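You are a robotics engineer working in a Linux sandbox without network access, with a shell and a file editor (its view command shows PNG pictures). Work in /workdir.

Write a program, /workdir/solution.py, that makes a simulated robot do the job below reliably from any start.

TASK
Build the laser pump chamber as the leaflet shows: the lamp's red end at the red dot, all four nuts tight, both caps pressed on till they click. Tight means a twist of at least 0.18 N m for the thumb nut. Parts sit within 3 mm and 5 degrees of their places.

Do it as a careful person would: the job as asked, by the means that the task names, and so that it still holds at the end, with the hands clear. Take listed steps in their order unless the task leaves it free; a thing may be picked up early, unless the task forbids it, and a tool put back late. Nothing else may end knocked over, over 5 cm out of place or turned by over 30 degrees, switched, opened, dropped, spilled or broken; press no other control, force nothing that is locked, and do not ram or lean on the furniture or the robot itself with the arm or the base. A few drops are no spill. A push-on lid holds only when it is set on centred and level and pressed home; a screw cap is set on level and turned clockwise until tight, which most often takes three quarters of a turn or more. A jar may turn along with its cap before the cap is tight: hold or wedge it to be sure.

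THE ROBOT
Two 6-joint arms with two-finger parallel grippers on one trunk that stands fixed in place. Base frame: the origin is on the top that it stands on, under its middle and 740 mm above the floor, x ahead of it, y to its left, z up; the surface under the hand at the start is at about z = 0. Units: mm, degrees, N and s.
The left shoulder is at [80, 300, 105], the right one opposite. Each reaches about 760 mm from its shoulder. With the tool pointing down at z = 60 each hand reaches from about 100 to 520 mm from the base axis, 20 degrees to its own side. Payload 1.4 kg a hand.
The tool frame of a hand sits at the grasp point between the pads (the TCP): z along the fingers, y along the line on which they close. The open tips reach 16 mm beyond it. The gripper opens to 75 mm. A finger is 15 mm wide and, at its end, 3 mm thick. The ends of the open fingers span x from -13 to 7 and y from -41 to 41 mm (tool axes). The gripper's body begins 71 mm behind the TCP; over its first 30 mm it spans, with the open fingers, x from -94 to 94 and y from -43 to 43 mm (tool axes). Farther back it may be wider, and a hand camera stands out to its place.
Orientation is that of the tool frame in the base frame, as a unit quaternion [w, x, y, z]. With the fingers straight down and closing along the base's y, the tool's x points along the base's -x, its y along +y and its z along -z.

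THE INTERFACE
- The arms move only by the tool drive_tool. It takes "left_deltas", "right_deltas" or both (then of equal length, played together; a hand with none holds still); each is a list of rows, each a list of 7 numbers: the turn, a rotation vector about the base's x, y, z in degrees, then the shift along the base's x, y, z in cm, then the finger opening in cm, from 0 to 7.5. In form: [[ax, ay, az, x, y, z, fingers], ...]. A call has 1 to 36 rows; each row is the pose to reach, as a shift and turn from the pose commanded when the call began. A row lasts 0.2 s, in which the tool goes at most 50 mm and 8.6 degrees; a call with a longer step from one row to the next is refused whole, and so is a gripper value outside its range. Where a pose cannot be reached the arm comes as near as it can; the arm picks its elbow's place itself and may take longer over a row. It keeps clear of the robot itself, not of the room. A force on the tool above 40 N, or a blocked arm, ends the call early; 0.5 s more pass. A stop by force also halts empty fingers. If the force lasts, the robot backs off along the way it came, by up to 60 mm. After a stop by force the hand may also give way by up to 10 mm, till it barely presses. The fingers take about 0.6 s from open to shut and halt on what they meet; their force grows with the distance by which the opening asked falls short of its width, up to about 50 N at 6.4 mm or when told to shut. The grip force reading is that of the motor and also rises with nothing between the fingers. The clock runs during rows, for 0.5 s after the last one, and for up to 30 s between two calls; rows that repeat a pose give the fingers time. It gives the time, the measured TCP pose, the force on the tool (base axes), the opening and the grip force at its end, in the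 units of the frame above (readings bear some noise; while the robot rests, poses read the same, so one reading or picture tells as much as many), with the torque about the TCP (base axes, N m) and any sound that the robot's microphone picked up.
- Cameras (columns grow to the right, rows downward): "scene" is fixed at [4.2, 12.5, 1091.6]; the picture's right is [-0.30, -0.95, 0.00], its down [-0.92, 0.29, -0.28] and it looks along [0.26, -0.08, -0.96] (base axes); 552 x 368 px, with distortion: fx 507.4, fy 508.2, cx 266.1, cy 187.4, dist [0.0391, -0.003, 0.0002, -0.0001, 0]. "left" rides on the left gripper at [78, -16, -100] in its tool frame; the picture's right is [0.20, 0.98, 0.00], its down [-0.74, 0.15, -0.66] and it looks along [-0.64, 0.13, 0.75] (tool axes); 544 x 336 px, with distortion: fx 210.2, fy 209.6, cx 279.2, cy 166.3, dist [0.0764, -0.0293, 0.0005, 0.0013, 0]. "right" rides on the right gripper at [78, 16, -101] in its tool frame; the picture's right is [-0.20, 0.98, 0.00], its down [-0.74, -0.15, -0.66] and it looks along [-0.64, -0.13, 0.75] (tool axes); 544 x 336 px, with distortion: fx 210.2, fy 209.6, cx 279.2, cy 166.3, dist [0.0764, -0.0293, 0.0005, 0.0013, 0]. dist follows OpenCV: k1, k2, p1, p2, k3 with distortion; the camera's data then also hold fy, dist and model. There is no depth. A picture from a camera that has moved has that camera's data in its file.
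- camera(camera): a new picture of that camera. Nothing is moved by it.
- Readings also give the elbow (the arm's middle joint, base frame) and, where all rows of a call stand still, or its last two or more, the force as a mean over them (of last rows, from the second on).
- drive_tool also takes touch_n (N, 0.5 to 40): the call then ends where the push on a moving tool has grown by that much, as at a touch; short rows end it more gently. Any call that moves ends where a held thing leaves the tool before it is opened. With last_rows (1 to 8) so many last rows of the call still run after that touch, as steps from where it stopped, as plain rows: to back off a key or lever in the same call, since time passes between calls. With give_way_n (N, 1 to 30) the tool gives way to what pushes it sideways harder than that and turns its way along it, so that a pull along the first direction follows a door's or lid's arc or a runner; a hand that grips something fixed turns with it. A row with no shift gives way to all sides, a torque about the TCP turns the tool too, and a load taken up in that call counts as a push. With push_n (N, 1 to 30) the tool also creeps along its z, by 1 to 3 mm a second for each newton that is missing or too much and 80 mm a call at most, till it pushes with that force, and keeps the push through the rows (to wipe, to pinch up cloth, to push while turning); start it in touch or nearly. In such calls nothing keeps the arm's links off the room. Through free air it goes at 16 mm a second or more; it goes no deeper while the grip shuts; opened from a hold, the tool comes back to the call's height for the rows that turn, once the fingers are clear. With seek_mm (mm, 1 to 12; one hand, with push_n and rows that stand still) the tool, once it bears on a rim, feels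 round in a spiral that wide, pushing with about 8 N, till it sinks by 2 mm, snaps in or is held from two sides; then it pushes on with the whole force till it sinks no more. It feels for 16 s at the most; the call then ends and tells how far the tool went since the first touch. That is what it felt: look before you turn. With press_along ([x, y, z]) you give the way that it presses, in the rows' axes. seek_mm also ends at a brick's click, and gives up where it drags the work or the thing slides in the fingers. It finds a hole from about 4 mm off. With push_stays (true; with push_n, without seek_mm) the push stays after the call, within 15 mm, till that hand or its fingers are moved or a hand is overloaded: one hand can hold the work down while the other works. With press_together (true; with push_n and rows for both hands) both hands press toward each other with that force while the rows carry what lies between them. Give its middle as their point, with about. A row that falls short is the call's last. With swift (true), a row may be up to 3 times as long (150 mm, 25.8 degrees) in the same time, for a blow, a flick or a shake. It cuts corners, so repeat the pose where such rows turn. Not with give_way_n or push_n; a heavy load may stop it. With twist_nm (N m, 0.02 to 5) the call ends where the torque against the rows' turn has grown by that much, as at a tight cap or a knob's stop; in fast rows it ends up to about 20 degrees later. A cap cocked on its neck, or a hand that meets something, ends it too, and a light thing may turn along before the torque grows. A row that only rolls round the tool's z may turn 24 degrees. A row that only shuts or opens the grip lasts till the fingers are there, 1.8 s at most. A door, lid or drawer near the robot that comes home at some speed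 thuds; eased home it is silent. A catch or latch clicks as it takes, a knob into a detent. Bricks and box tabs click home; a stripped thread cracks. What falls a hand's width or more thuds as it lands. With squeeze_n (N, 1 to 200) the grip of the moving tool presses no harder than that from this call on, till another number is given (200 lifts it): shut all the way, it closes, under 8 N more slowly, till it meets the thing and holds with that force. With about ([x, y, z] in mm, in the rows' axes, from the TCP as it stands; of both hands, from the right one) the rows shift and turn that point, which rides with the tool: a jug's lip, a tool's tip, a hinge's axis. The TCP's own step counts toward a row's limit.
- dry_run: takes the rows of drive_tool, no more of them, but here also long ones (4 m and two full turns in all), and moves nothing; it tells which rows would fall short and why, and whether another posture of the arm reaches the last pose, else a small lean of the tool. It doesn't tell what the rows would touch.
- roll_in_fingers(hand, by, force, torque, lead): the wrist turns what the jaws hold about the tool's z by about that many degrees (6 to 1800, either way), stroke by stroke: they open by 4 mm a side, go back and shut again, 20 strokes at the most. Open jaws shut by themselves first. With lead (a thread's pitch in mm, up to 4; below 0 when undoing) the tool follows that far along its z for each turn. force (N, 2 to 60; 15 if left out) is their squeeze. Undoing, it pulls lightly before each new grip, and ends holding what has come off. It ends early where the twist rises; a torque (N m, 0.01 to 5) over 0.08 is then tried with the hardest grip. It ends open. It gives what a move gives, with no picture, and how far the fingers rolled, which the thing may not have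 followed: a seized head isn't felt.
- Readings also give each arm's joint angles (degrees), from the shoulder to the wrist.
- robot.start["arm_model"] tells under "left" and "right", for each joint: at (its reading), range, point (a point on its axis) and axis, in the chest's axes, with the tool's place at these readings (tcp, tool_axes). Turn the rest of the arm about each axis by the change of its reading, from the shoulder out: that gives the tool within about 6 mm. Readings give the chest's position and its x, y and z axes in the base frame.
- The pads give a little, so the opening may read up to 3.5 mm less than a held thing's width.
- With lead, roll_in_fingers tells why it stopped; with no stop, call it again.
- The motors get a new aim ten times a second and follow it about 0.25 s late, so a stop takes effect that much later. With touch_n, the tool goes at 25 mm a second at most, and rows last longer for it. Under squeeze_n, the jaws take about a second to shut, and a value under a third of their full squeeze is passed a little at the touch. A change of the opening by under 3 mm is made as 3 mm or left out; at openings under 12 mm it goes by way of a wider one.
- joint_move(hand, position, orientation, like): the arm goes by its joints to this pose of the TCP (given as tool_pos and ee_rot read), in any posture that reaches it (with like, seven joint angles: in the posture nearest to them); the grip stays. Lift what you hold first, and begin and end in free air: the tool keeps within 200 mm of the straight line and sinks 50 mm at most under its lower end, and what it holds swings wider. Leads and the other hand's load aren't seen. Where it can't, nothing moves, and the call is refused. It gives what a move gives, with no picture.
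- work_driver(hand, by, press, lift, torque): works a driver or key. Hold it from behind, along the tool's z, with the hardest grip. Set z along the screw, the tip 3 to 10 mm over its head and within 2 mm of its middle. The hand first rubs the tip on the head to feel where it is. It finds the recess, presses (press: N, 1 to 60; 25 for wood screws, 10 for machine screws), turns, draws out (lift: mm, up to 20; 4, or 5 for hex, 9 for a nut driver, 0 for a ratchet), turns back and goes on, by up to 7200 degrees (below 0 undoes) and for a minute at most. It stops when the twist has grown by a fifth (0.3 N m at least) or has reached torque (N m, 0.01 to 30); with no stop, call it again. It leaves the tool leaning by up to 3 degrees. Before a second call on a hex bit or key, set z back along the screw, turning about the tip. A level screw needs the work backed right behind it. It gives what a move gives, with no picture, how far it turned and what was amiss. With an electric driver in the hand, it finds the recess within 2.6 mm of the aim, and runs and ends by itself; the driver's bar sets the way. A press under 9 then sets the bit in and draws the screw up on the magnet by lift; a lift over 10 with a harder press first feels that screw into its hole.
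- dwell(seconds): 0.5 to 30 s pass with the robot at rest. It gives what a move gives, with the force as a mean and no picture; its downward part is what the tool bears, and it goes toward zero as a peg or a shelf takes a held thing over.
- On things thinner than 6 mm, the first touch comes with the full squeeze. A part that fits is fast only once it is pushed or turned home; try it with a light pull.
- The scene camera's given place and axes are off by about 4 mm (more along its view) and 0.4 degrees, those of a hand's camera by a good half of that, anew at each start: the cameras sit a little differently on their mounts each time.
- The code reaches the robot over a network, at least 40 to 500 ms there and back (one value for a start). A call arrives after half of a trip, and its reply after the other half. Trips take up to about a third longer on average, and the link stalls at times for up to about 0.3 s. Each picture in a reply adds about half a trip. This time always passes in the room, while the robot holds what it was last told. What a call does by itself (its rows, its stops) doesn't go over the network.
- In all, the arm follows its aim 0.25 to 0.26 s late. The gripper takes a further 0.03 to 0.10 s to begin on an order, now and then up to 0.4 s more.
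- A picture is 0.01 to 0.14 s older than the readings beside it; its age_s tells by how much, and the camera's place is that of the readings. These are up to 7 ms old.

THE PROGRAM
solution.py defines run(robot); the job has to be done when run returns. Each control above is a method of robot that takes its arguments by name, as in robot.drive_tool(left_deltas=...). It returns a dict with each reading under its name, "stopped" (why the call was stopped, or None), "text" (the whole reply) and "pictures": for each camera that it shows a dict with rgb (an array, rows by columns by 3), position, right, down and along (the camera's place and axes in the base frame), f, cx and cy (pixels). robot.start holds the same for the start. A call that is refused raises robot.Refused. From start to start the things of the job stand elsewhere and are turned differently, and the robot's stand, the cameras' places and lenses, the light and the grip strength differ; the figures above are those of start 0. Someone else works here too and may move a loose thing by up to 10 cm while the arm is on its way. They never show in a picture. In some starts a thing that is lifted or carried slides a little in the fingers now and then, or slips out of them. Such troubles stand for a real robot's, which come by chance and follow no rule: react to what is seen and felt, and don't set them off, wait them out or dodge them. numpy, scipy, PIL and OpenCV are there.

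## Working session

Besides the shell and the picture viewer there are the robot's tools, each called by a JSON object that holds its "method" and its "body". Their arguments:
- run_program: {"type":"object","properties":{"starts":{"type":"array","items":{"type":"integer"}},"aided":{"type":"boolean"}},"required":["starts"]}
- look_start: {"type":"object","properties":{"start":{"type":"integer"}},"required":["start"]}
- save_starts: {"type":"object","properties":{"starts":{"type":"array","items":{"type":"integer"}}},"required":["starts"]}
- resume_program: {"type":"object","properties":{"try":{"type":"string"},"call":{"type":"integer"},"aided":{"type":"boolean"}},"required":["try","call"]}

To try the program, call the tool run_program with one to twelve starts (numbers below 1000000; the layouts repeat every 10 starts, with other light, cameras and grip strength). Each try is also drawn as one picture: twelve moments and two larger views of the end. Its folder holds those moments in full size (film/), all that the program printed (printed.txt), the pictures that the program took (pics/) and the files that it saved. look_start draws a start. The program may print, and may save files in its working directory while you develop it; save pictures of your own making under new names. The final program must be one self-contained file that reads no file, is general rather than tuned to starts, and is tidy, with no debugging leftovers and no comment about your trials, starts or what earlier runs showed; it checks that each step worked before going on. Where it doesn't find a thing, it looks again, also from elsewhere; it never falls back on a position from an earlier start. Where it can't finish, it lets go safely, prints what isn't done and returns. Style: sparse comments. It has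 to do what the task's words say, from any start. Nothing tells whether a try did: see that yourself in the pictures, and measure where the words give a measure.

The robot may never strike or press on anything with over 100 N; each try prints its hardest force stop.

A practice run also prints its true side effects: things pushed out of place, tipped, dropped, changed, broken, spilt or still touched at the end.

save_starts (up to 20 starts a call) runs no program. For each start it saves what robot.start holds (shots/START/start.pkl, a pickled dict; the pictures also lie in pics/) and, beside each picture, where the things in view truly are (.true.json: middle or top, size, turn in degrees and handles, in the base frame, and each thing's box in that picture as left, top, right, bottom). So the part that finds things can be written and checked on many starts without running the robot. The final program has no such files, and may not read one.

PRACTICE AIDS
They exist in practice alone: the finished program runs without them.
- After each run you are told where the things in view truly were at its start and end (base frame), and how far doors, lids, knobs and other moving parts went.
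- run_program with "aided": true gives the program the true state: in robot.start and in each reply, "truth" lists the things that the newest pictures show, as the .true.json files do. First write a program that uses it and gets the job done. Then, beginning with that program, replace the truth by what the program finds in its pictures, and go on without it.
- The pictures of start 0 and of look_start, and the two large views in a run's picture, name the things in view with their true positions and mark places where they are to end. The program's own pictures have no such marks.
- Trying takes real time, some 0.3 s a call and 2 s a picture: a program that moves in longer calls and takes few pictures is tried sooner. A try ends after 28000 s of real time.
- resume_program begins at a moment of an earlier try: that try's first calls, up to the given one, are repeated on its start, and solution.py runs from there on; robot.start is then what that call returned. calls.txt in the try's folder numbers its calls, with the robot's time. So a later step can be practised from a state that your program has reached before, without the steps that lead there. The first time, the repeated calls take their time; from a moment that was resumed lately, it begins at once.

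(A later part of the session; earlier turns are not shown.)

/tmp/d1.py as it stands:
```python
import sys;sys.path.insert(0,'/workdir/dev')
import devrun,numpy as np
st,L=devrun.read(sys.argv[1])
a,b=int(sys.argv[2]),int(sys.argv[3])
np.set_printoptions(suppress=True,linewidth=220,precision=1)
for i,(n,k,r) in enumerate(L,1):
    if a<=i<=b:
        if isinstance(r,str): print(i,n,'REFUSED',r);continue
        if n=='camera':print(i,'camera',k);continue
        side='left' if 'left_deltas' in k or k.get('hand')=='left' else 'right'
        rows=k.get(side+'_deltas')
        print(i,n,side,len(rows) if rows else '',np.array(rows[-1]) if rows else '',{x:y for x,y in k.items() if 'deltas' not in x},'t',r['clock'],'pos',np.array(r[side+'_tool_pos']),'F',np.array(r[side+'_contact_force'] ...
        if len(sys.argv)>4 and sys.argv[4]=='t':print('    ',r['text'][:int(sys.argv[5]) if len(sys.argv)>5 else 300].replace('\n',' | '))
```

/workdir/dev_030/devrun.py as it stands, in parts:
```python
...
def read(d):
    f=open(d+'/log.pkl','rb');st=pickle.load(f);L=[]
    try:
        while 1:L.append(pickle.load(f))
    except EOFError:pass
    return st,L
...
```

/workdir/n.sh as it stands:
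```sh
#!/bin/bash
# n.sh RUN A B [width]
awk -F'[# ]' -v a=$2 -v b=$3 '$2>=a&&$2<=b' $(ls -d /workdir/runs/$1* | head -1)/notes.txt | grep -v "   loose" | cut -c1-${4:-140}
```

```bash
cd /workdir && cat dev/p3_kin.py; sed -n 1,418p dev/p1_geom.py | grep -n "def \|^class \|^[A-Z_]* =" | head -100
```

```text
# ---------------------------------------------------------------- kinematics

class Chain:
    """An arm's kinematics, with the errors of its readings as learnt from sightings of the base."""

    # Joint offsets, sag of joints 2 to 5 under gravity, a turn of the camera, a shift and turn of the whole arm.
    TYPICAL = np.array([0, -0.5, -0.45, 0.3, 0, 0, -0.5, -0.3, -0.45, -0.2, 0, -0.1, 0, 0, 0, 0.3, 0])
    SPREAD = np.array([0.4, 0.5, 0.3, 2.5, 2, 2, 0.15, 0.12, 0.2, 0.2, 0.15, 0.15, 0.1, 6, 6, 0.8, 1])
    PLAY = np.array([0.13, 0.08, 0.04, 0.06, 0.07, 0.05])

    def __init__(self, start, side):
        model = start['arm_model'][side]
        ranges = np.array(model['range'], float)
        self.joints = np.flatnonzero(ranges[:, 1] > ranges[:, 0])
        self.low, self.high = self.ranges = ranges[self.joints].T
        self.home = np.array(model['at'], float)[self.joints]
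        chest = frame(np.array(start['chest axes']).T, start['chest position'])
        self.points = apply(chest, model['point'])[self.joints]
        self.axes = unit(np.array(model['axis'])[self.joints] @ chest[:3, :3].T)
        self.tool = chest @ frame(Rotation.from_matrix(np.array(model['tool_axes']).T).as_matrix(), model['tcp'])
        self.screws = np.zeros((6, 4, 4))
        for screw, axis, point in zip(self.screws, self.axes, self.points):
            screw[:3, :3], screw[:3, 3] = np.cross(np.eye(3), axis), np.cross(point, axis)
        self.errors = self.TYPICAL.copy()
        self.sightings = []

    def links(self, q):
        """How each link has moved from its home, for rows of joint angles."""
        moves = [np.tile(np.eye(4), (len(q), 1, 1))]
        for screw, a in zip(self.screws, np.radians(q - self.home).T[..., None, None]):
            moves.append(moves[-1] @ (np.eye(4) + np.sin(a) * screw + (1 - np.cos(a)) * (screw @ screw)))
        return np.array(moves)

    def nominal(self, q):
        """Tool frames as the motors tell them, and their Jacobians."""
        links = self.links(q)
        axes = np.einsum('jnab,jb->jna', links[:6, :, :3, :3], self.axes)
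        points = np.einsum('jnab,jb->jna', links[:6, :, :3, :3], self.points) + links[:6, :, :3, 3]
        m = links[6] @ self.tool
        return m, np.dstack([np.radians(np.cross(axes, m[:, :3, 3] - points)), axes]).transpose(1, 2, 0)

    def wrist_room(self, heights, q):
        ball = 48 * unit(cloud([corners((-1, -1, -1), (1, 1, 1))], 0.3))
        return np.min([headroom(heights, link, point + ball) for link, point in zip(self.links(q)[3:], self.points[3:])], 0)

    def actual(self, q, errors=None):
        errors = self.errors if errors is None else errors
        q = np.vstack([self.home, q])
        sag = self.nominal(q)[1][:, 2] / 4 * np.r_[0, errors[6:10], 0]
        m, jac = self.nominal(q + errors[:6] + sag)
        m[:, :3, 3] += self.tool[:3, 3] - m[0, :3, 3]
        return at(*errors[13:]) @ m[1:] @ frame(turn(errors[10:13])), jac[1:]

    def solve(self, goals, forward=None, start=None, firmness=4.0, margin=2.5):
        """Joint angles for these tool frames, and by how much each is missed.

        With little firmness the tool leans where a joint would pass its limit.
        """
        goals, forward = np.array(goals), forward or self.actual
        q = np.zeros((len(goals), 6)) + (self.home if start is None else start)
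        weight = np.r_[1, 1, 1, [firmness] * 3]
        for _ in range(25):
            m, jac = forward(q)
            miss = offset(m, goals)
            jac = jac * weight[:, None]
            over = q - np.clip(q, self.low + margin, self.high - margin)
            normal = jac.transpose(0, 2, 1) @ jac + np.eye(6) * (0.01 + 2000 * (over != 0))[:, None]
            pull = jac.transpose(0, 2, 1) @ (miss * weight)[..., None] - 2000 * over[..., None]
            step = np.linalg.solve(normal, pull)[..., 0]
            q = q + step * 25 / np.maximum(25, np.abs(step).max(1, keepdims=True))
            if np.abs(step).max() < 0.003:
                break
        return q, np.abs(offset(forward(q)[0], goals)).max(1)

    def learn(self, q, seen, base, slack=1e-3):
        """Refits the errors to the base as seen in the tool frame; the newest sighting counts most.

        With slack, the base's own place is fitted too. Returns that place.
        """
        self.sightings.append((q, seen))
        qs, poses = (np.array(a) for a in zip(*self.sightings))
        weight = np.tile([1.5, 1.5, 1.5, 3, 3, 4], (len(qs), 1))
        weight[:-1] *= min(1, math.sqrt(8 / len(qs)))
        weight[-1] *= 1 if slack > 1 else 2.5
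        spread = np.r_[self.SPREAD, slack, slack, slack]

        def residuals(x):
            place = nudge(base, [x[-3], x[-2], 0, 0, 0, x[-1]])
            miss = offset(self.actual(qs, x[:-3])[0] @ poses, place) * weight
            return np.r_[miss.ravel(), (x - np.r_[self.TYPICAL, 0, 0, 0]) / spread]
        x = least_squares(residuals, np.r_[self.errors, 0, 0, 0], x_scale=spread, max_nfev=8).x
        self.errors = x[:-3]
        self.high = self.ranges[1] - np.eye(6)[3] * max(0, 1.4 * x[3] - 1)  # or the camera meets the forearm
        return nudge(base, [x[-3], x[-2], 0, 0, 0, x[-1]])
20:UP = np.array([0.0, 0.0, 1.0])
21:DOWN = np.diag([-1.0, 1.0, -1.0, 1.0])
22:RANDOM = np.random.default_rng(0)
27:def frame(rot=np.eye(3), pos=(0, 0, 0)):
33:def turn(degrees):
37:def angles(rot):
41:def twist(x):
45:def at(x, y, z=0.0, yaw=0.0):
49:def nudge(m, x):
54:def offset(a, b):
60:def raised(m, dz):
64:def tilt(m):
68:def inv(m):
72:def apply(m, points):
76:def unit(v):
81:def norm(v):
85:def yaw_of(m):
89:def corners(lo, hi):
93:def tool_pose(x, y, z, yaw=0.0, pitch=0.0):
98:def fingertips(yaw, lean):
103:def over(tool, height):
110:class Shape:
113:    def __init__(self, step=3.0):
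119:    def line(self, a, b, n1, n2, trim=1.0):
128:    def ring(self, centre, radius, n, axis=UP, rim=False):
135:    def spokes(axis, n):
140:    def solid(self, points):
146:    def block(self, lo, hi):
149:    def cylinder(self, a, b, radius, ends=(True, True), n=20, opaque=True):
160:    def prism(self, profile, half, smooth=()):
175:    def box(self, x, y, z0, z1):
178:    def edges(self, eye):
196:    def hides(self, eye, points, grow):
208:STUDS = [(36, -54), (-36, 54), (36, 54), (-36, -54)]
209:SPOTS = {'blue': (30, 107, 0), 'orange': (30, -107, 0), 'red': (-13, -107, 0)}
212:def base_shape():
225:def bar_shape(height, notched_top):
242:def cover_shape():
253:def flat_shape():
262:def arch_shape():
271:def tube_shape(half, core):
279:def nut_shape():
286:def cap_shape():
290:def finger_edges(gap):
302:def hand_solids(gap):
311:def cloud(pieces, spacing):
323:def hand_points(gap):
332:BROAD = 50  # a broader part is turned end over end
335:class Kind:
344:    def __init__(self, name, shape, patches, grips, catches, axis=None, two_way=True, squeeze=45, span=0, depth=0,
355:    def is_toppled(self, pose):
358:    def patches_at(self, pose):
364:    def lie_of(self, pose):
369:    def handles(self, lie):
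385:    def align(self, pose, like):
397:SADDLE = Kind('saddle', bar_shape(24, True), [('white', (-45, -8, 20), (45, 8, 24))],
399:CLAMP = Kind('clamp', bar_shape(18, False), [('black', (-45, -8, 3), (45, 8, 17))],
401:FLAT = Kind('flat reflector', flat_shape(), [('gold', (-26, -43, 2), (26, 43, 10))],
403:ARCH = Kind('arched reflector', arch_shape(), [('gold', (-26, -43, 20), (26, 43, 28))],
405:ROD = Kind('laser rod', tube_shape(76, 3.3),
408:LAMP = Kind('lamp', tube_shape(86, 5),
411:COVER = Kind('cover', cover_shape(), [('green', (-47, -65, 2), (47, 65, 8))],
413:NUT = Kind('thumb nut', nut_shape(), [('gold', (-10, -10, 6), (10, 10, 14))], [((0, 0, 3), 0, 26)], (STUD_TOP - 50,),
415:CAPS = {colour: Kind(colour + ' cap', cap_shape(), [(colour, (-7, -7, 2), (7, 7, 21))], [((0, 0, 6), 0, 18)],
417:BASE = base_shape()
418:REST = Shape().block((-23, -65, -20), (23, 65, -14)).block((-23, 48, -20), (23, 65, 0)).block((-23, -65, -20), (23, -48, 0))
```

```bash
cd /workdir && python3 dev/d1.py runs/030_start84* 92 95 t 700; python3 dev/d1.py runs/030_start84* 110 110 t 700;  python3 - <<'E'
import sys;sys.path.insert(0,'dev')
import devrun,glob
st,L=devrun.read(glob.glob('runs/030_start84*')[0])
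for i in range(91,96):
    print(i+1,L[i][0],L[i][2]['text'][:600] if L[i][0]=='dry_run' else '')
E
sed -n 300,418p dev/p1_geom.py
```

```text
92 dry every row is in reach
93 dry right hand would fall short: row 12 (row 12: the arm would meet the robot's body; short by 14.0 mm and 0.0 degrees; no clear posture reaches the last 
94 dry right hand would fall short: row 12 (row 12: the arm would meet the robot's body; short by 23.0 mm and 0.0 degrees; no clear posture reaches the last 
95 dry every row is in reach
110 drive_tool right 7 [-0.2 -0.5  0.1 -3.1  0.   1.6  3.3] {} t 223.6 pos [ 237.1 -162.6   28.9] F [12.1 -5.8 -3.1] M [0.38, -0.21, 1.66] gap 33.3 q [ 82.8   2.3   0.  157.    8.3 158.3 -14.2]  
     clock: 223.6 | left_tool_pos: [333.2, 340.6, 121.8] | left_ee_rot: [0.004, -0.002, 1.0, -0.001] | left_contact_force: [0.0, -0.5, -0.5] | left_moment: [0.0, 0.01, -0.02] | left_finger_gap: 75.1 | left_grip_force: 0.1 | left_joint angles: [-7.3, 10.1, 0.0, 94.3, 75.2, 89.9, -7.2] | left_elbow: [126.0, 308.0, 364.9] | right_tool_pos: [237.1, -162.6, 28.9] | right_ee_rot: [0.388, -0.576, 0.59, -0.411] | right_contact_force: [12.1, -5.8, -3.1] | right_moment: [0.38, -0.21, 1.66] | right_finger_gap: 33.3 | right_grip_force: 0.1 | right_joint angles: [82.8, 2.3, 0.0, 157.0, 8.3, 158.3, -14.2] | right_elbow: [64.0, -270.2, 369.0] | right hand out of reach, approached as far as the arm can: row 3 (row 3: the arm would meet the robot
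92 dry_run every row is in reach
93 dry_run right hand would fall short: row 12 (row 12: the arm would meet the robot's body; short by 14.0 mm and 0.0 degrees; no clear posture reaches the last pose from here; it does with the tool turned by [-6.0, 3.0, -14.0] degrees about the base axes)
94 dry_run right hand would fall short: row 12 (row 12: the arm would meet the robot's body; short by 23.0 mm and 0.0 degrees; no clear posture reaches the last pose from here; it does with the tool turned by [-13.0, 0.0, -27.0] degrees about the base axes)
95 dry_run every row is in reach
96 drive_tool 


def hand_solids(gap):
    """Convex pieces of the gripper, in the tool frame."""
    levels = [(16.2, -4.8, 3), (-10, -28.5, 7.5), (-52, -66, 25.5), (-71, -66, 25.5)]
    pieces = [[(x, e * (gap / 2 + y), z) for z, back, thick in pair for x in (back, 6.8) for y in (0, thick)]
              for e in (-1, 1) for pair in zip(levels, levels[1:])]
    pieces.append(corners((-80, -56, -68), (14, 56, -130)))
    return np.array(pieces, float)


def cloud(pieces, spacing):
    """Points all over the faces of six-sided pieces, each given by its corners."""
    points = []
    for piece in np.reshape(pieces, (-1, 2, 2, 2, 3)):
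        counts = [2 + int(np.linalg.norm(np.diff(piece, axis=i), axis=-1).max() / spacing) for i in range(3)]
        u, v, w = (g.reshape(-1, 1) for g in np.meshgrid(*(np.linspace(0, 1, n) for n in counts)))
        weights = np.hstack([a * b * c for a in (1 - u, u) for b in (1 - v, v) for c in (1 - w, w)])
        points.append(weights[(weights == 0).any(1)] @ piece.reshape(8, 3))
    return np.vstack(points)


@functools.lru_cache(None)
def hand_points(gap):
    front = [corners((-94, -56, -67), (14, 56, -70)), corners((14, -42, -72), (104, 42, -75))]
    behind = [corners((-94, -56, -85), (14, 56, -130)), corners((14, -42, -90), (104, 42, -130)),
              corners((-84, -40, -150), (-4, 40, -200))]
    return np.vstack([cloud(hand_solids(gap)[:-1], 6), cloud(front, 7), cloud(behind, 25)])


# ---------------------------------------------------------------- parts

BROAD = 50  # a broader part is turned end over end


class Kind:
    """What is known of a sort of part.

    patches: boxes inside it, each of one colour. grips: where the fingertips go, the hand's yaw and the width.
    catches: heights over its seat at which it may catch. axis: the one that it is round about.
    span: how far from its middle it can be held. depth: how far it has yet to go once it is set on its seat.
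    rolls: the turns about its length in which it may come to lie after a fall.
    """

    def __init__(self, name, shape, patches, grips, catches, axis=None, two_way=True, squeeze=45, span=0, depth=0,
                 rolls=(90, 180)):
        self.name, self.shape, self.grips, self.catches = name, shape, grips, catches
        self.axis, self.squeeze, self.entry, self.span, self.depth = axis, squeeze, catches[0], span, depth
        self.patches = [(colour, corners(lo, hi)) for colour, lo, hi in patches]
        self.spins = [at(0, 0, 0, a) for a in range(0, 360, 15 if axis == 2 else 180 if two_way else 360)]
        self.points = cloud([corners(shape.corners.min(0), shape.corners.max(0))], 8)
        self.middle, self.size = self.points.mean(0), np.ptp(self.points, axis=0)
        lies = [np.eye(4)] + [frame(turn([a, 0, 0])) @ at(0, 0, 0, 90 * (self.size[1] > 30)) for a in rolls]
        self.lies = [at(0, 0, 20)] * (axis == 1) + [raised(m, -apply(m, self.points)[:, 2].min()) for m in lies]

    def is_toppled(self, pose):
        return self.axis != 1 and tilt(pose) > 50

    def patches_at(self, pose):
        if self.axis is not None or not self.is_toppled(pose):
            return self.patches
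        up, half = pose[2, :3].round(), self.size / 2 - 1
        return [(self.patches[0][0], self.middle + 0.8 * up * half + corners(-half, half) * (1 - 0.8 * np.abs(up)))]

    def lie_of(self, pose):
        """The same pose on a level table: the one of its ways to lie that is nearest."""
        return max((lie @ spin for lie in self.lies[self.axis == 1:] for spin in self.spins),
                   key=lambda m: m[2, :3] @ pose[2, :3])

    def handles(self, lie):
        """Frames for the fingertips on a part that lies on the table, best first, and the width along their y."""
        x, y, z = apply(lie, self.middle)
        length, breadth, _ = np.ptp(apply(lie, self.shape.corners), axis=0).round()
        spins = self.spins if abs(lie[2, 2]) > 0.5 else self.spins[:1]
        slides = sorted(set(np.linspace(-self.span, self.span, 7)), key=abs)
        if not self.is_toppled(lie):
            ways = {(point[2] + lie[2, 3], yaw, width) for point, yaw, width in self.grips}
        elif breadth > BROAD:
            ways, slides = [(z - 3, 0, breadth)], [5 - self.span]
        else:
            ways = [(z + 1, 0, breadth), (z + 1, 90, length)][:1 + (length < BROAD and len(spins) == 1)]
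        for height, yaw, width in ways:
            yield np.array([at(x, y, height + rise, yaw) @ spin @ at(slide, 0)
                            for rise in (0, 3, 6)[:2 + int(z > 10)] for slide in slides for spin in spins]), width

    def align(self, pose, like):
        """Of all the frames that describe this pose, the one nearest to another."""
        poses = [pose @ spin for spin in self.spins]
        if self.axis is not None:
            i, j = (self.axis + 1) % 3, (self.axis + 2) % 3
            for k, m in enumerate(poses):
                r = m[:3, :3].T @ like[:3, :3]
                spin = math.degrees(math.atan2(r[j, i] - r[i, j], r[i, i] + r[j, j]))
                poses[k] = m @ frame(turn(spin * np.eye(3)[self.axis]))
        return min(poses, key=lambda m: norm(offset(m, like)[3:]))


SADDLE = Kind('saddle', bar_shape(24, True), [('white', (-45, -8, 20), (45, 8, 24))],
              [((x, 0, 7), 0, 18) for x in (0, -20, 20)], (STUD_TOP, THREAD_FOOT), span=38)
CLAMP = Kind('clamp', bar_shape(18, False), [('black', (-45, -8, 3), (45, 8, 17))],
             [((39, 0, 4), 0, 18), ((37, 0, 4), 0, 18)], (STUD_TOP - 24, THREAD_FOOT - 24), span=38)
FLAT = Kind('flat reflector', flat_shape(), [('gold', (-26, -43, 2), (26, 43, 10))],
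            [((0, y, 3.5), 90, 54) for y in (0, 8, 16, -8, -16)], (24,), span=34, rolls=(180,))
ARCH = Kind('arched reflector', arch_shape(), [('gold', (-26, -43, 20), (26, 43, 28))],
            [((0, y, 14), 90, 54) for y in (0, 8, -8)], (21, 14), span=34)
ROD = Kind('laser rod', tube_shape(76, 3.3),
           [('pink', (-3, -41, 0), (3, 41, 0))] + [('gold', (-7, 66 * e, -2), (7, 75 * e, 2)) for e in (-1, 1)],
           [((0, y, -5), 90, 10) for y in (0, 10, -10)], (8,), axis=1, squeeze=20, span=54, rolls=())
LAMP = Kind('lamp', tube_shape(86, 5),
            [('red', (-7, -85, -2), (7, -66, 2))] + [('grey', (-5, 44 * e, -1), (5, 64 * e, 1)) for e in (-1, 1)],
            [((0, y, -5), 90, 10) for y in (0, 10, -10)], (8,), axis=1, two_way=False, squeeze=20, span=54, rolls=())
COVER = Kind('cover', cover_shape(), [('green', (-47, -65, 2), (47, 65, 8))],
             [((0, 0, 11), 0, 44), ((0, 0, 11), 90, 14)], (STUD_TOP - 42, THREAD_FOOT - 42), rolls=())
NUT = Kind('thumb nut', nut_shape(), [('gold', (-10, -10, 6), (10, 10, 14))], [((0, 0, 3), 0, 26)], (STUD_TOP - 50,),
           axis=2, depth=5)
CAPS = {colour: Kind(colour + ' cap', cap_shape(), [(colour, (-7, -7, 2), (7, 7, 21))], [((0, 0, 6), 0, 18)],
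                     (PORT_TOP,), axis=2, depth=4) for colour in ('blue', 'orange')}
BASE = base_shape()
REST = Shape().block((-23, -65, -20), (23, 65, -14)).block((-23, 48, -20), (23, 65, 0)).block((-23, -65, -20), (23, -48, 0))
```

```bash
cd /workdir && python3 - <<'E'
import sys;sys.path.insert(0,'dev')
import devrun,glob,numpy as np
from scipy.spatial.transform import Rotation as R
np.set_printoptions(suppress=True,linewidth=200,precision=1)
st,L=devrun.read(glob.glob('runs/030_start84*')[0])
def pose(r):
    w,x,y,z=r['right_ee_rot'];return np.array(r['right_tool_pos']),R.from_quat([x,y,z,w])
last=None
for i in range(80,113):
    n,k,r=L[i]
    if n in('dry_run','drive_tool') and 'right_deltas' in k and last and i>=91 and (n=='dry_run' or i in(109,110)):
        for row in k['right_deltas'][-3:]:
            print(i+1,n,last[0]+10*np.array(row[3:6]),(R.from_rotvec(row[:3],degrees=True)*last[1]).as_matrix()[:,2]*10,(R.from_rotvec(row[:3],degrees=True)*last[1]).as_matrix()[:,0]*10,row[6])
    if n=='drive_tool':last=pose(r)
print(L[109][2]['text'][-700:])
print(L[110][2]['text'][-500:])
E
```

```text
92 dry_run [ 355.6 -219.3   64.3] [ -0.6  -0.2 -10. ] [-10.    0.8   0.6] 2.68
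92 dry_run [ 355.6 -219.6   26.3] [ -0.6  -0.2 -10. ] [-10.    0.8   0.6] 2.68
92 dry_run [ 355.6 -219.3   64.3] [ -0.6  -0.2 -10. ] [-10.    0.8   0.6] 2.68
93 dry_run [ 268.2 -247.4   60. ] [ 7.7 -4.7 -4.4] [-5.1 -8.6  0.2] 2.68
93 dry_run [ 267.9 -247.8   19.9] [ 7.7 -4.7 -4.4] [-5.1 -8.6  0.2] 2.68
93 dry_run [ 238.  -230.7   40.3] [ 7.7 -4.8 -4.3] [-5.1 -8.6  0.3] 2.68
94 dry_run [ 240.6 -188.1   57.6] [ 9.  -0.3 -4.5] [ -0.2 -10.    0.2] 2.68
94 dry_run [ 240.5 -188.5   17.2] [ 8.9 -0.3 -4.5] [ -0.2 -10.    0.2] 2.68
94 dry_run [ 206.2 -189.5   38.3] [ 9.  -0.3 -4.3] [ -0.2 -10.    0.3] 2.68
95 dry_run [ 240.7 -158.3   57.9] [ 9.  -0.3 -4.4] [ -0.2 -10.    0.2] 2.68
95 dry_run [ 240.6 -158.7   17.6] [ 9.  -0.3 -4.4] [ -0.2 -10.    0.2] 2.68
95 dry_run [ 206.1 -159.4   38.2] [ 9.  -0.3 -4.3] [ -0.2 -10.    0.3] 2.68
110 drive_tool [ 216.1 -161.8   36.7] [ 9.3 -0.3 -3.7] [ -0.3 -10.    0.2] 3.3299999999999996
110 drive_tool [ 212.  -161.9   39.1] [ 9.3 -0.3 -3.6] [ -0.3 -10.    0.2] 3.3299999999999996
110 drive_tool [ 212.  -161.9   39.1] [ 9.3 -0.3 -3.6] [ -0.3 -10.    0.2] 3.3299999999999996
111 drive_tool [ 236.9 -161.5   67.6] [ 9.3 -0.4 -3.6] [ -0.3 -10.    0.1] 3.3299999999999996
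111 drive_tool [ 236.9 -161.4   85.4] [ 9.3 -0.4 -3.6] [ -0.3 -10.    0.1] 3.3299999999999996
111 drive_tool [ 236.9 -161.4   85.4] [ 9.3 -0.4 -3.6] [ -0.3 -10.    0.1] 3.3299999999999996
0.1
left_joint angles: [-7.3, 10.1, 0.0, 94.3, 75.2, 89.9, -7.2]
left_elbow: [126.0, 308.0, 364.9]
right_tool_pos: [237.1, -162.6, 28.9]
right_ee_rot: [0.388, -0.576, 0.59, -0.411]
right_contact_force: [12.1, -5.8, -3.1]
right_moment: [0.38, -0.21, 1.66]
right_finger_gap: 33.3
right_grip_force: 0.1
right_joint angles: [82.8, 2.3, 0.0, 157.0, 8.3, 158.3, -14.2]
right_elbow: [64.0, -270.2, 369.0]
right hand out of reach, approached as far as the arm can: row 3 (row 3: the arm would meet the robot's body; short by 6.0 mm and 0.0 degrees)
right joints allow a turn about the tool's z of: [0.0, -90.0]
chest position: [0.0, 0.2, 105.0]
chest axes: [[1.0, 0.0, 0.0], [0.0, 1.0, 0.0], [0.0, 0.0, 1.0]]
t_grip_force: 0.0
right_joint angles: [81.7, 0.7, 0.0, 157.0, 8.6, 159.1, -13.0]
right_elbow: [63.1, -276.9, 369.0]
right joints allow a turn about the tool's z of: [0.0, -90.0]
chest position: [0.0, 0.2, 105.0]
chest axes: [[1.0, 0.0, 0.0], [0.0, 1.0, 0.0], [0.0, 0.0, 1.0]]
stops so far: 1, the hardest at 54 N
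stopped in row 3 (right hand): the force on the tool passed its limit at 54 N (the readings are from after the stop) (hand on the robot's body); the commanded pose is now the measured one
```

```bash
cd /workdir && ./n.sh 030_start78 672 704 200; python3 dev/d1.py runs/030_start78* 688 699 | cut -c1-330
```

```text
#672 refit thumb nut 0.67 1.00 0.92 [0.4 -0.3 1.2 0.0 0.0 0.0] 
#675 gripped [0.0 -0.7 -0.2 -0.1 -0.2 -0.2] [-0.4 -0.3 -1.4 -0.1 0.3 -0.0] 12.00
#677 PRINT Trouble with the near right thumb nut: the fingers did not close on the thumb nut.
#686 fallen 17 [] ['(8.00 0.70 [477.6 -124.3 13.6] 179.75)', '(8.00 0.70 [477.6 -124.3 13.6] 179.75)', '(8.00 0.70 [477.6 -124.3 13.6] 179.75)']
#686   colour ['(6.39 0.70 [477.6 -124.3 13.6] 179.63)', '(6.34 0.70 [477.6 -124.3 13.6] 179.30)', '(6.32 0.70 [477.6 -124.3 13.6] 179.31)']
#686   lies [477.6 -124.3 13.6] 179.75 Terr[2.6 -1.2 -1.9]y-129t180
#688 plan thumb nut 3.13 right 16 0.25 [0.0 0.0 -9.5] 75.00 15.00 [410.0 -330.0 21.5] 64.00
#690 refit thumb nut 0.70 1.00 0.95 [0.5 -0.4 2.1 -0.0 0.2 0.0] Terr[3.1 -1.6 0.2]y-129t180
#693 refit thumb nut 0.67 1.00 0.92 [-1.0 0.0 0.2 -0.0 0.0 -0.0] Terr[2.1 -1.6 0.5]y-129t180
#696 gripped [1.0 -1.1 2.7 0.1 -0.5 -0.3] [0.0 0.2 0.5 0.1 0.1 0.2] 24.00
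#697 EVENT None stopped in row 2 (right hand): the force on the tool passed its limit at 40 N (the reading False
#697 PRINT Trouble with the near right thumb nut: the thumb nut slipped out of the fingers.
688 dry every row is in reach
689 drive_tool right 30 [ -1.6  12.8 134.7   1.2  -2.1  -1.5   5.6] {} t 1692.2 pos [ 474.  -125.1   60.4] F [6.5 3.  2.3] M [-0.06, 0.03, -0.02] gap 56.0 q   
690 camera {'camera': 'right'}
691 drive_tool right 2 [ 0.2  0.6  0.3  0.1 -0.  -1.2  4.2] {} t 1693.6 pos [ 474.6 -123.1   51.4] F [1.8 1.4 1.1] M [-0.04, 0.02, -0.06] gap 42.0 q   
692 drive_tool right 3 [-0.3 -0.2 -0.4  0.  -0.2 -2.4  4.2] {'touch_n': 12} t 1695.5 pos [ 473.9 -124.3   22.4] F [1.5 1.  0.5] M [-0.03, 0.04, 0.02] gap 42.0 q   
693 camera {'camera': 'right'}
694 drive_tool right 2 [ 0.1 -0.6 -0.4 -0.  -0.1  0.4  4.2] {} t 1696.9 pos [ 473.1 -126.    25.4] F [7.3 3.1 0.6] M [-0.05, 0.0, -0.01] gap 42.0 q   
695 drive_tool right 2 [-0.  -0.3  0.2  0.   0.2  0.1  4.2] {} t 1698.0 pos [ 473.1 -124.    25.6] F [ 1.1  0.5 -1.1] M [0.0, -0.01, -0.02] gap 42.0 q   
696 drive_tool right 2 [0. 0. 0. 0. 0. 0. 0.] {'squeeze_n': 45} t 1699.4 pos [ 473.2 -124.5   25.7] F [0.8 0.2 0.3] M [-0.02, -0.03, 0.01] gap 24.0 q   
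697 drive_tool right 3 [-0.   0.2 -0.  -0.  -0.   2.7  0. ] {} t 1700.5 pos [ 473.2 -125.1   30.6] F [2.  0.5 2.1] M [-0.04, 0.01, 0.03] gap 0.0 q  stopped in row 2 (right hand): the force on the tool passed its limit at 40 N (the readings are from after the {'stops so far': '1, the hardest at 40 N', 'stopped in row 2 (right han
698 drive_tool right 2 [-0.1  0.1  0.1 -0.   0.  -0.   0. ] {} t 1701.5 pos [ 473.  -124.8   30.6] F [-2.2 -2.  -0.2] M [0.0, -0.01, -0.02] gap 0.0 q   {'stops so far': '1, the hardest at 40 N'}
699 drive_tool right 2 [0.  0.  0.  0.  0.  0.  0.9] {'squeeze_n': 200} t 1702.8 pos [ 473.3 -124.7   30.4] F [-2.5 -1.5  0.3] M [0.04, 0.0, 0.04] gap 10.0 q   {'stops so far': '1, the hardest at 40 N'}
```

```bash
cd /workdir && ./n.sh 030_start78 660 730 170; python3 - <<'E'
import sys;sys.path.insert(0,'dev')
import devrun,glob,numpy as np
st,L=devrun.read(glob.glob('runs/030_start78*')[0])
print(L[696][2]['text'][-420:])
for i in range(660,730):
    n,k,r=L[i]
    if n=='camera':
        print(i+1,[(t['centre'],t['tilt']) for t in r['truth'] if 'nut' in t['name'] and t['centre'][0]>420])
E
sed -n 279,290p dev/p1_geom.py
```

```text
#665 fallen 17 [] ['(8.11 0.71 [476.9 -123.7 13.4] 179.73)', '(8.11 0.71 [476.9 -123.7 13.4] 179.73)', '(8.11 0.71 [476.9 -123.7 13.4] 179.73)']
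#665   colour ['(6.57 0.71 [476.9 -123.7 13.4] 179.66)', '(6.56 0.71 [476.9 -123.6 13.4] 179.44)', '(6.55 0.71 [476.9 -123.7 13.4] 179.63)']
#665   lies [476.9 -123.7 13.4] 179.73 
#667 plan thumb nut 3.92 right 16 0.27 [-0.0 0.0 -9.5] 75.00 -15.00 [470.0 -150.0 21.5] 64.00
#669 refit thumb nut 0.71 1.00 0.93 [-0.0 -0.1 1.4 0.1 -0.5 0.0] 
#672 refit thumb nut 0.67 1.00 0.92 [0.4 -0.3 1.2 0.0 0.0 0.0] 
#675 gripped [0.0 -0.7 -0.2 -0.1 -0.2 -0.2] [-0.4 -0.3 -1.4 -0.1 0.3 -0.0] 12.00
#677 PRINT Trouble with the near right thumb nut: the fingers did not close on the thumb nut.
#686 fallen 17 [] ['(8.00 0.70 [477.6 -124.3 13.6] 179.75)', '(8.00 0.70 [477.6 -124.3 13.6] 179.75)', '(8.00 0.70 [477.6 -124.3 13.6] 179.75)']
#686   colour ['(6.39 0.70 [477.6 -124.3 13.6] 179.63)', '(6.34 0.70 [477.6 -124.3 13.6] 179.30)', '(6.32 0.70 [477.6 -124.3 13.6] 179.31)']
#686   lies [477.6 -124.3 13.6] 179.75 Terr[2.6 -1.2 -1.9]y-129t180
#688 plan thumb nut 3.13 right 16 0.25 [0.0 0.0 -9.5] 75.00 15.00 [410.0 -330.0 21.5] 64.00
#690 refit thumb nut 0.70 1.00 0.95 [0.5 -0.4 2.1 -0.0 0.2 0.0] Terr[3.1 -1.6 0.2]y-129t180
#693 refit thumb nut 0.67 1.00 0.92 [-1.0 0.0 0.2 -0.0 0.0 -0.0] Terr[2.1 -1.6 0.5]y-129t180
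#696 gripped [1.0 -1.1 2.7 0.1 -0.5 -0.3] [0.0 0.2 0.5 0.1 0.1 0.2] 24.00
#697 EVENT None stopped in row 2 (right hand): the force on the tool passed its limit at 40 N (the reading False
#697 PRINT Trouble with the near right thumb nut: the thumb nut slipped out of the fingers.
#707 fallen 19 [] ['(6.25 0.62 [480.4 -122.7 12.8] 179.89)', '(6.25 0.62 [480.4 -122.7 12.8] 179.89)', '(6.25 0.62 [480.4 -122.7 12.8] 179.88)']
#707   colour ['(1.65 0.37 [471.0 -119.1 6.2] 66.84)', '(1.59 0.36 [478.1 -133.1 5.4] 63.20)', '(0.00 0.58 [479.6 -122.8 -5.9] 2.98)']
#707   lies [480.4 -122.7 12.8] 179.89 
#709 plan thumb nut 3.16 right 16 0.11 [0.0 0.0 -9.5] -45.00 15.00 [410.0 -330.0 21.5] 64.00
#711 refit thumb nut 0.75 1.00 0.91 [-1.2 1.6 2.5 -0.0 0.2 -0.0] 
#714 refit thumb nut 0.70 1.00 0.92 [1.1 -0.5 0.4 0.0 0.0 -0.0] 
#717 gripped [-0.3 2.0 -2.6 0.1 -0.0 0.3] [-1.7 -2.0 0.0 -0.2 0.2 -0.4] 24.00
#719 hold thumb nut 0.66 [1.1 0.2 0.3 0.0 -0.1 -0.0] 24.00 Terr[2.1 0.7 1.1]y-120t180
#722   set down [-0.9 2.1 -1.2 2.4 -0.4 -0.5] [-1.4 -0.5 3.2]
55.2, 74.2, 87.5, -48.1]
right_elbow: [258.0, -203.2, 276.9]
right joints allow a turn about the tool's z of: [170.0, -70.0]
chest position: [0.1, 0.0, 104.9]
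chest axes: [[1.0, 0.0, 0.0], [0.0, 1.0, 0.0], [0.0, 0.0, 1.0]]
stops so far: 1, the hardest at 40 N
stopped in row 2 (right hand): the force on the tool passed its limit at 40 N (the readings are from after the stop); the commanded pose is now the measured one
661 []
663 []
665 []
669 []
672 []
682 [([475.0, -123.0, 8.0], 180)]
684 [([475.0, -123.0, 8.0], 180)]
686 [([475.0, -123.0, 8.0], 180)]
690 [([475.0, -123.0, 8.0], 180)]
693 [([475.0, -123.0, 8.0], 180)]
703 []
705 []
707 []
711 []
714 []
719 [([481.0, -119.0, 33.0], 180)]
728 []
730 []
def nut_shape():
    s = Shape(2).cylinder((0, 0, 4.7), (0, 0, 13.5), 12.85, n=28).cylinder((0, 0, 0), (0, 0, 4.7), 6.5, (False, False))
    s.solid([z * UP + radius * e for z, radius in ((13, 13.2), (15, 12.3)) for e in s.spokes(UP, 12)])
    s.ring((0, 0, 0), 6.5, 20, -UP).ring((0, 0, 0), 3.1, 16, -UP)
    return s.ring((0, 0, 15), 12, 28).ring((0, 0, 15), 3.1, 16)


def cap_shape():
    return Shape(2).cylinder((0, 0, 0.2), (0, 0, 21.3), 8.85, n=24).ring((0, 0, 0.2), 5.3, 18, -UP)


def finger_edges(gap):
```

```bash
cd /workdir && ./n.sh 030_start85 95 290 150 | grep -v "base \|refit\|CHECK" | head -90
```

```text
#95 hold flat reflector 0.57 [0.1 0.4 -0.5 -0.7 -0.0 0.1] 53.70 Terr[1.3 -2.8 -1.1]y0t2
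#98   wide [3.5 0.8 -0.3 0.8 2.0 0.4] 0.43 [1.0 -0.1 5.2 -0.2 -0.6 -0.1] 0.48
#98 hold flat reflector 0.43 [3.5 0.8 -0.3 0.8 2.0 0.4] 53.50 Terr[1.4 2.9 4.9]y-90t0
#100   down 24 [0.6 -0.0 -22.3 -0.2 0.1 0.3]
#101   rub 24 [-0.6 1.3 -21.0 0.6 0.6 -0.0]
#102   rub 24 [-0.7 1.2 -20.0 0.5 0.4 -0.1]
#104   home [-0.3 1.3 -14.3 1.5 0.9 -0.1]
#105   AGAIN Terr[-0.7 1.8 2.6]y-90t16
#109   wide [-0.6 -0.3 0.1 0.3 1.2 1.3] 0.31 [3.0 0.1 -7.8 0.1 -5.2 0.8] 0.42
#109 hold flat reflector 0.31 [-0.6 -0.3 0.1 0.3 1.2 1.3] 53.60 Terr[0.5 2.0 4.7]y-90t12
#111   down 24 [1.0 -0.4 -21.0 -0.4 -0.1 0.5]
#112   rub 24 [1.6 -0.4 -17.1 -0.2 -0.0 0.1]
#114   home [1.2 -0.1 -14.0 0.9 0.5 -0.1]
#115   AGAIN Terr[0.5 1.3 1.6]y-88t14
#119   wide [1.4 0.1 0.3 0.4 -0.5 -0.9] 0.36 [-0.6 0.0 -1.0 0.5 -8.0 -0.8] 0.43
#119 hold flat reflector 0.36 [1.4 0.1 0.3 0.4 -0.5 -0.9] 53.60 Terr[1.1 3.5 3.3]y-90t9
#121   down 24 [0.9 -0.5 -18.4 -0.5 -0.2 0.2]
#123   home [1.0 -0.5 -12.7 1.1 0.3 -0.0]
#124   AGAIN Terr[-0.0 2.0 0.4]y-89t16
#128   wide [1.9 -0.1 0.2 0.0 -1.4 0.6] 0.33 [-4.8 -0.2 -0.1 0.3 -8.5 0.3] 0.40
#128 hold flat reflector 0.33 [1.9 -0.1 0.2 0.0 -1.4 0.6] 53.60 Terr[1.7 6.2 3.0]y-90t11
#130   down 24 [-1.6 -1.1 -18.4 -0.1 -0.1 -0.2]
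#132   home [-0.5 -0.1 -13.2 0.9 0.8 0.0]
#133   AGAIN Terr[-1.7 3.6 0.9]y-89t17
#135 PRINT Trouble with the flat reflector: the flat reflector does not go into its seat.
#141 plan flat reflector 4.80 left 16 10.99 [-0.0 2.8 20.2] -0.23 -89.98 [333.0 -47.3 40.4] 10.00
#147 gripped [-0.3 0.5 -1.6 0.1 0.1 0.1] [-0.0 0.4 -0.0 0.1 0.0 0.0] 53.70
#149   wide [-2.7 0.3 -0.7 -0.1 -3.3 -0.1] 0.38 [-5.7 0.5 -0.9 -0.6 0.2 0.1] 0.59
#149 hold flat reflector 0.38 [-2.7 0.3 -0.7 -0.1 -3.3 -0.1] 53.70 Terr[-2.7 -0.7 -3.8]y2t1
#152   wide [-2.8 -0.0 0.3 -0.4 0.5 -0.1] 0.42 [-1.8 -0.2 3.6 -0.3 5.9 0.1] 0.52
#152 hold flat reflector 0.42 [-2.8 -0.0 0.3 -0.4 0.5 -0.1] 53.60 Terr[0.0 -0.2 3.2]y-90t5
#154   down 24 [0.8 0.0 -19.2 -0.1 0.1 0.0]
#156   home [-0.2 1.5 -4.2 0.9 0.5 -0.0]
#157   AGAIN Terr[-1.1 -1.1 2.5]y-90t3
#161 hold flat reflector 0.48 [0.9 -0.2 2.3 0.2 3.4 0.3] 53.60 Terr[-0.5 -0.3 0.4]y-90t5
#163   down 24 [1.5 -0.0 -18.6 -0.4 -0.1 0.0]
#165   home [0.5 0.4 1.2 0.1 0.0 -0.0]
#166 hold flat reflector 0.42 [0.2 -0.0 -0.0 -0.3 0.1 -0.1] 53.60 Terr[-0.4 -0.3 -0.0]y-90t0
#166   seated [0.2 -0.1 0.3 0.1 0.2 -0.2]
#170 PLACED flat reflector 0.46 [0.4 0.5 0.4 0.1 -0.3 0.2] T[333.0 -50.0 27.0]y-90t0
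#171 plan laser rod 4.43 left 16 4.94 [0.0 1.4 11.4] 63.27 -89.98 [346.0 -48.7 55.1] 5.00
#180 gripped [-0.2 0.0 -1.1 -0.0 0.4 -0.1] [0.2 0.6 0.9 0.0 -0.3 0.2] 9.30
#182 hold laser rod 0.52 [-0.7 -0.0 0.2 -0.0 -0.1 -0.2] 9.30 Terr[-0.2 0.7 -1.0]y-117t5
#185 hold laser rod 0.66 [0.6 -0.2 0.8 -0.0 -1.5 -0.2] 9.30 Terr[-0.1 0.9 0.6]y90t8
#187   down 8 [-0.1 -0.4 -4.3 0.2 -0.0 -0.1]
#188   home [0.9 0.4 1.4 0.1 0.1 -0.1]
#189 hold laser rod 0.58 [-1.9 0.4 1.1 0.0 -1.3 0.7] 9.30 Terr[-0.6 -1.9 -1.4]y90t7
#189   seated [0.0 1.7 1.8 1.3 0.0 0.6]
#193 PLACED laser rod 0.58 [0.6 0.1 0.4 0.1 0.0 -0.2] T[347.0 -50.0 44.0]y90t9
#194 plan lamp 4.51 left 16 4.83 [-0.0 1.4 11.4] -116.92 -89.98 [320.0 -48.7 55.1] 5.00
#201 gripped [0.3 0.0 -0.6 0.2 0.0 0.1] [-0.2 0.4 1.1 0.0 -0.3 -0.2] 9.10
#203 hold lamp 0.57 [0.0 0.2 0.1 0.0 -0.2 0.1] 9.10 Terr[0.0 -0.0 -2.4]y-117t6
#206 hold lamp 0.61 [0.3 -0.0 -0.1 0.0 0.2 0.1] 9.10 Terr[0.8 -0.6 -1.6]y-90t7
#208   down 8 [0.7 0.4 -2.1 -0.3 -0.0 0.0]
#209   home [0.6 0.0 3.0 0.1 -0.1 0.0]
#210 hold lamp 0.54 [-0.0 0.0 0.0 0.0 0.0 0.1] 9.10 Terr[0.2 -1.6 -2.8]y-90t7
#210   seated [0.1 -0.5 2.5 0.2 0.0 0.0]
#214 PLACED lamp 0.50 [0.3 0.8 -2.5 -0.6 0.0 -0.1] T[320.0 -48.0 44.0]y-90t9
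#215 plan arched reflector 3.99 left 16 5.43 [0.0 9.4 30.4] -10.80 -89.98 [333.0 -40.7 60.6] 5.00
#221 gripped [0.3 -0.2 -0.2 -0.1 -0.2 -0.1] [-0.5 -0.1 -0.4 0.0 -0.8 -0.4] 53.70
#223 hold arched reflector 0.60 [-0.6 0.1 0.2 -0.2 -0.2 0.2] 53.70 Terr[-1.5 1.9 -4.4]y-10t0
#226   wide [0.8 0.4 -0.1 0.3 -0.3 -0.3] 0.40 [1.7 0.1 5.4 0.2 3.5 -0.1] 0.50
#226 hold arched reflector 0.40 [0.8 0.4 -0.1 0.3 -0.3 -0.3] 53.70 Terr[1.7 -0.1 7.4]y-90t7
#228   down 21 [2.2 0.5 -16.7 -0.3 -0.3 0.1]
#229   down 14 [2.5 0.3 -15.1 0.2 0.0 0.1]
#230   rub 14 [0.3 0.2 -15.0 0.5 0.4 -0.1]
#231   rub 14 [-0.7 1.4 -19.6 0.9 0.7 0.0]
#232   rub 14 [-1.2 0.7 -19.0 0.6 0.4 -0.0]
#233   rub 14 [-0.9 -0.3 -19.3 0.4 0.1 -0.1]
#234   AGAIN Terr[0.7 -2.5 12.4]y-90t9
#238   wide [0.7 0.0 0.9 0.6 -1.3 -0.5] 0.33 [2.7 -0.2 8.1 0.2 4.4 -0.3] 0.44
#238 hold arched reflector 0.33 [0.7 0.0 0.9 0.6 -1.3 -0.5] 53.40 Terr[0.6 -1.0 12.4]y-89t9
#240   down 21 [-0.2 -1.0 -19.5 -0.0 -0.2 -0.4]
#241   rub 21 [-0.5 0.8 -18.2 0.6 0.6 -0.1]
#242   rub 21 [-0.6 1.0 -17.5 0.5 0.3 -0.1]
#243   rub 21 [-1.6 1.5 -17.4 0.7 0.5 -0.1]
#244   down 14 [-1.6 1.3 -17.1 1.0 0.6 -0.1]
#245   rub 14 [-0.2 0.9 -17.3 0.7 0.6 -0.1]
#246   rub 14 [-0.4 1.9 -17.3 0.6 0.2 -0.1]
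#247   rub 14 [-1.5 1.9 -16.7 0.7 0.4 -0.1]
#248 EVENT None stopped in row 36 (left hand): the held thing left the tool; the commanded pose is now the False
#248 PRINT Trouble with the arched reflector: the arched reflector slipped out of the fingers.
#258 fallen 76 [np.float32(19.0), np.float32(34.0), np.float32(47.0)] ['(15.62 0.83 [336.1 -51.0 32.5] 3.86)', '(15.57 0.82 [336.1 -51.0 32.6] 3.85)',
#258   colour ['(12.51 0.83 [336.1 -51.0 32.5] 4.04)', '(12.51 0.83 [336.1 -51.0 32.5] 4.04)', '(12.50 0.83 [336.1 -51.0 32.5] 4.04)']
#258   lies [336.1 -51.0 32.5] 3.86 Terr[0.2 -1.0 -0.3]y-91t4
#259 plan arched reflector 3.68 right 16 3.86 [0.0 0.0 30.0] 89.43 89.43 [338.2 -51.1 62.5] 3.86
#262 PLACED arched reflector 0.80 [2.9 -0.3 2.3 0.7 3.8 -0.6] T[337.0 -50.0 48.0]y-91t4
#263 plan clamp 6.23 right 16 24.99 [-45.8 0.0 20.8] 1.97 0.02 [287.2 -104.1 65.0] 25.00
#270 gripped [-0.6 0.5 -0.8 -0.0 0.1 0.1] [0.5 0.4 1.5 0.1 -0.1 0.2] 17.20
#272 hold clamp 0.85 [0.3 0.2 0.4 -0.1 0.2 -0.4] 17.20 Terr[1.1 -1.8 -1.5]y-87t1
```

```bash
cd /workdir && cat dev/grab2.py; ls tf | wc -l; cat rp.sh; cat dev/vw.py; sed -n 84,108p dev/p1_geom.py; sed -n 225,270p dev/p1_geom.py
```

```text
# replays from checkpoints; saves tube hold/refit cases to tf/ (and find_fallen cases to ff/ with FF=1)
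exec(open('/workdir/dev/sv.py').read())
import os,re
for d in sys.argv[1:]:
    devrun.load(d+'/extra.py' if os.path.exists(d+'/extra.py') else None);G=devrun.G
    notes=open(d+'/notes.txt').read()
    want=[int(n) for n in re.findall(r'#(\d+) (?:hold|refit) (?:lamp|laser)',notes)]
    states=sorted(int(f.split('_')[-1][:-4]) for f in glob.glob(d+'/state_*.pkl'))
    J=G['Job'];hold,refit=J.check_hold,J.refit
    def save(tag,view,kind,pose,others,extra):
        T=[t for t in devrun.LAST[0] or [] if devrun.NAMES[kind.name] in t['name'] and t['centre'][1]<450]
        if T and kind.axis==1:devrun.P(open(f'tf/{d[5:8]}_{d[-2:]}_{devrun.N[0]}_{tag}.pkl','wb')).dump((view,kind,pose,others,extra,np.array(T[0]['centre'])))
    def h(self,arm,view,others=(),wide=True):
        hold(self,arm,view,others,wide);tool=view.pose@G['inv'](arm.mount);save('hold',view,arm.kind,tool@arm.held,others,tool)
    def r(self,view,kind,pose,sigma,base=None,tries=4):
        o=refit(self,view,kind,pose,sigma,base,tries);save('insp' if base is not None else 'pick' if sigma[0]>2 else 'low',view,kind,o[0],self.table.assembly(base),sigma);return o
    J.check_hold,J.refit=h,r
    for s in sorted({max(x for x in states if x<w) for w in want}):
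        nxt=min([x for x in states if x>s],default=1e9)
        R=devrun.Replay(d);R.L=R.L[s:];R.upto=nxt
        job=devrun.restore(f'{d}/state_{s}.pkl',R)
        cuts=[(int(a),float(b)) for a,b in re.findall(r'#(\d+) DROP \D+ ([\d.]+)',notes) if s<int(a)<=nxt]
        G['DROPPED'].clear()
        class Rg:
            def __init__(s):s.v=[0,cuts[0][1]**(1/1.2)] if cuts else [1]
            def random(s):return s.v.pop(0) if s.v else 1
        G['RNG'][0]=Rg()
        try:job.work()
        except devrun.End:pass
64
#!/bin/bash
# rp.sh run from to [cols scale] : replay and show shots between calls
rm -f v/a.png; export OMP_NUM_THREADS=1; python3 dev/devrun.py $(ls -d runs/$1* | head -1) $3 $2 >/dev/null 2>/tmp/err.txt
F=$(ls /tmp/shots/* | awk -F'[/_]' -v a=$2 -v b=$3 '$4+0>=a && $4+0<=b'); echo $F | wc -w; tail -3 /tmp/err.txt
python3 mont.py v/a.png ${4:-3} ${5:-0.5} 0 $F
# vw.py scale RUN:call ... : raw pictures side by side
import sys,os;sys.path.insert(0,'/workdir/dev')
import devrun,numpy as np,cv2,glob
sc=float(sys.argv[1]);ims=[];C={}
for a in sys.argv[2:]:
    r,i=a.split(':');d=glob.glob('/workdir/runs/'+r+'*')[0]
    if d not in C:C={d:devrun.read(d)[1]}
    n0=int(open(d+'/from.txt').read().split('_')[-1][:-4]) if os.path.exists(d+'/from.txt') else 0
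    L=C[d];j=int(i)-1-n0
    while L[j][0]!='camera':j-=1
    p=list(L[j][2]['pictures'].values())[0]
    im=cv2.resize(p['rgb'][::-1,::-1,::-1],None,fx=sc,fy=sc,interpolation=cv2.INTER_AREA if sc<1 else cv2.INTER_CUBIC)
    cv2.putText(im,f'{r[-2:]}:{j+1+n0}',(3,14),0,.5,(0,255,255),1);ims.append(im)
k=max(1,int(1400/ims[0].shape[1]));ims+=[ims[0]*0]*(-len(ims)%k if len(ims)>k else 0)
cv2.imwrite('/workdir/v/a.png',np.vstack([np.hstack(ims[i:i+k]) for i in range(0,len(ims),k)]))

def yaw_of(m):
    return math.degrees(math.atan2(-m[0, 1], m[1, 1]))


def corners(lo, hi):
    return np.array(list(itertools.product(*zip(lo, hi))), float)


def tool_pose(x, y, z, yaw=0.0, pitch=0.0):
    """Fingers down; yaw 0 closes along y, and pitch swings the tips away from the camera."""
    return at(x, y, z, yaw) @ twist([0, 0, 0, 0, -pitch, 0]) @ DOWN


def fingertips(yaw, lean):
    """The tool pose that has the lowest edge of the fingertips at the origin."""
    return tool_pose(0, 0, 5.5 * abs(math.sin(math.radians(lean))), yaw, lean) @ at(0, 0, -16)


def over(tool, height):
    """Backs a tool pose off upwards, square to the line on which the fingers close."""
    return at(*height * unit(UP - tool[:3, 1] * tool[2, 1])) @ tool


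# ---------------------------------------------------------------- shapes
def bar_shape(height, notched_top):
    level, sign = (height, -1) if notched_top else (0, 1)
    notches = [(c - 6.5 * math.cos(t), level + sign * 6.5 * math.sin(t))
               for c in (-13, 13) for t in np.linspace(0, math.pi, 7)]
    if notched_top:
        profile, first = [(-46, 0), (46, 0), (46, height)] + notches[::-1] + [(-46, height)], 4
    else:
        profile, first = [(-46, 0)] + notches + [(46, 0), (46, height), (-46, height)], 2
    s = Shape(2.5).prism(profile, 9, [first + i + j for i in (0, 7) for j in range(5)])
    s.block((-46, -9, 0 if notched_top else 6.5), (46, 9, height - 6.5 if notched_top else height))
    for a, b in ((-46, -19.5), (-6.5, 6.5), (19.5, 46)):
        s.block((a, -9, 0), (b, 9, height))
    for x in (-36, 36):
        s.ring((x, 0, height), 3.5, 14).ring((x, 0, 0), 3.5, 14, -UP)
    return s


def cover_shape():
    s = Shape(3).box(48, 66, 0, 7.8).box(6.6, 21.6, 7.8, 25.3)
    for x, y in STUDS:
        s.ring((x, y, 7.8), 3.7, 14)
    for e in (-1, 1):
        label = [(22 * e, -30.1, 7.8), (34.1 * e, -30.1, 7.8), (34.1 * e, 30.1, 7.8), (22 * e, 30.1, 7.8)]
        for i in range(4):
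            s.line(label[i - 1], label[i], UP, UP)
    return s


def flat_shape():
    trough = [(20.7 * t, 8.7 + 5.4 * t * t) for t in np.linspace(1, -1, 7)]
    s = Shape(3).prism([(-27, 0), (27, 0), (27, 10), (20.7, 10)] + trough + [(-20.7, 10), (-27, 10)], 44, range(5, 10))
    for e in (-1, 1):
        s.block((20.7 * e, -44, 0), (27 * e, 44, 10))
        s.solid([(x * e, y, z) for x, z in ((0, 0), (0, 8.2), (20.7, 13), (20.7, 0)) for y in (-44, 44)])
    return s


def arch_shape():
    inner = [(-21.4, 0), (-21.4, 14), (-18.4, 21.2), (-11.3, 24.2)]
    outer = [(27, 0), (27, 26.7), (23.6, 30.4)]
    profile = inner + [(-x, z) for x, z in inner[::-1]] + outer + [(-x, z) for x, z in outer[::-1]]
    s = Shape(3).prism(profile, 43.7, range(1, 7))
    s.solid([(x * e, y, z) for e in (-1, 1) for x, z in [(27, 24.2)] + outer[1:] for y in (-44, 44)])
    return s.block((21.4, -44, 0), (27, 44, 24.2)).block((-21.4, -44, 0), (-27, 44, 24.2))
```

```bash
cd /workdir && python3 dev/vw.py 1.25 030_start85:95 030_start85:98 030_start85:223 030_start85:226 030_start85:238 030_start85:149
```

```text
(no output)
```

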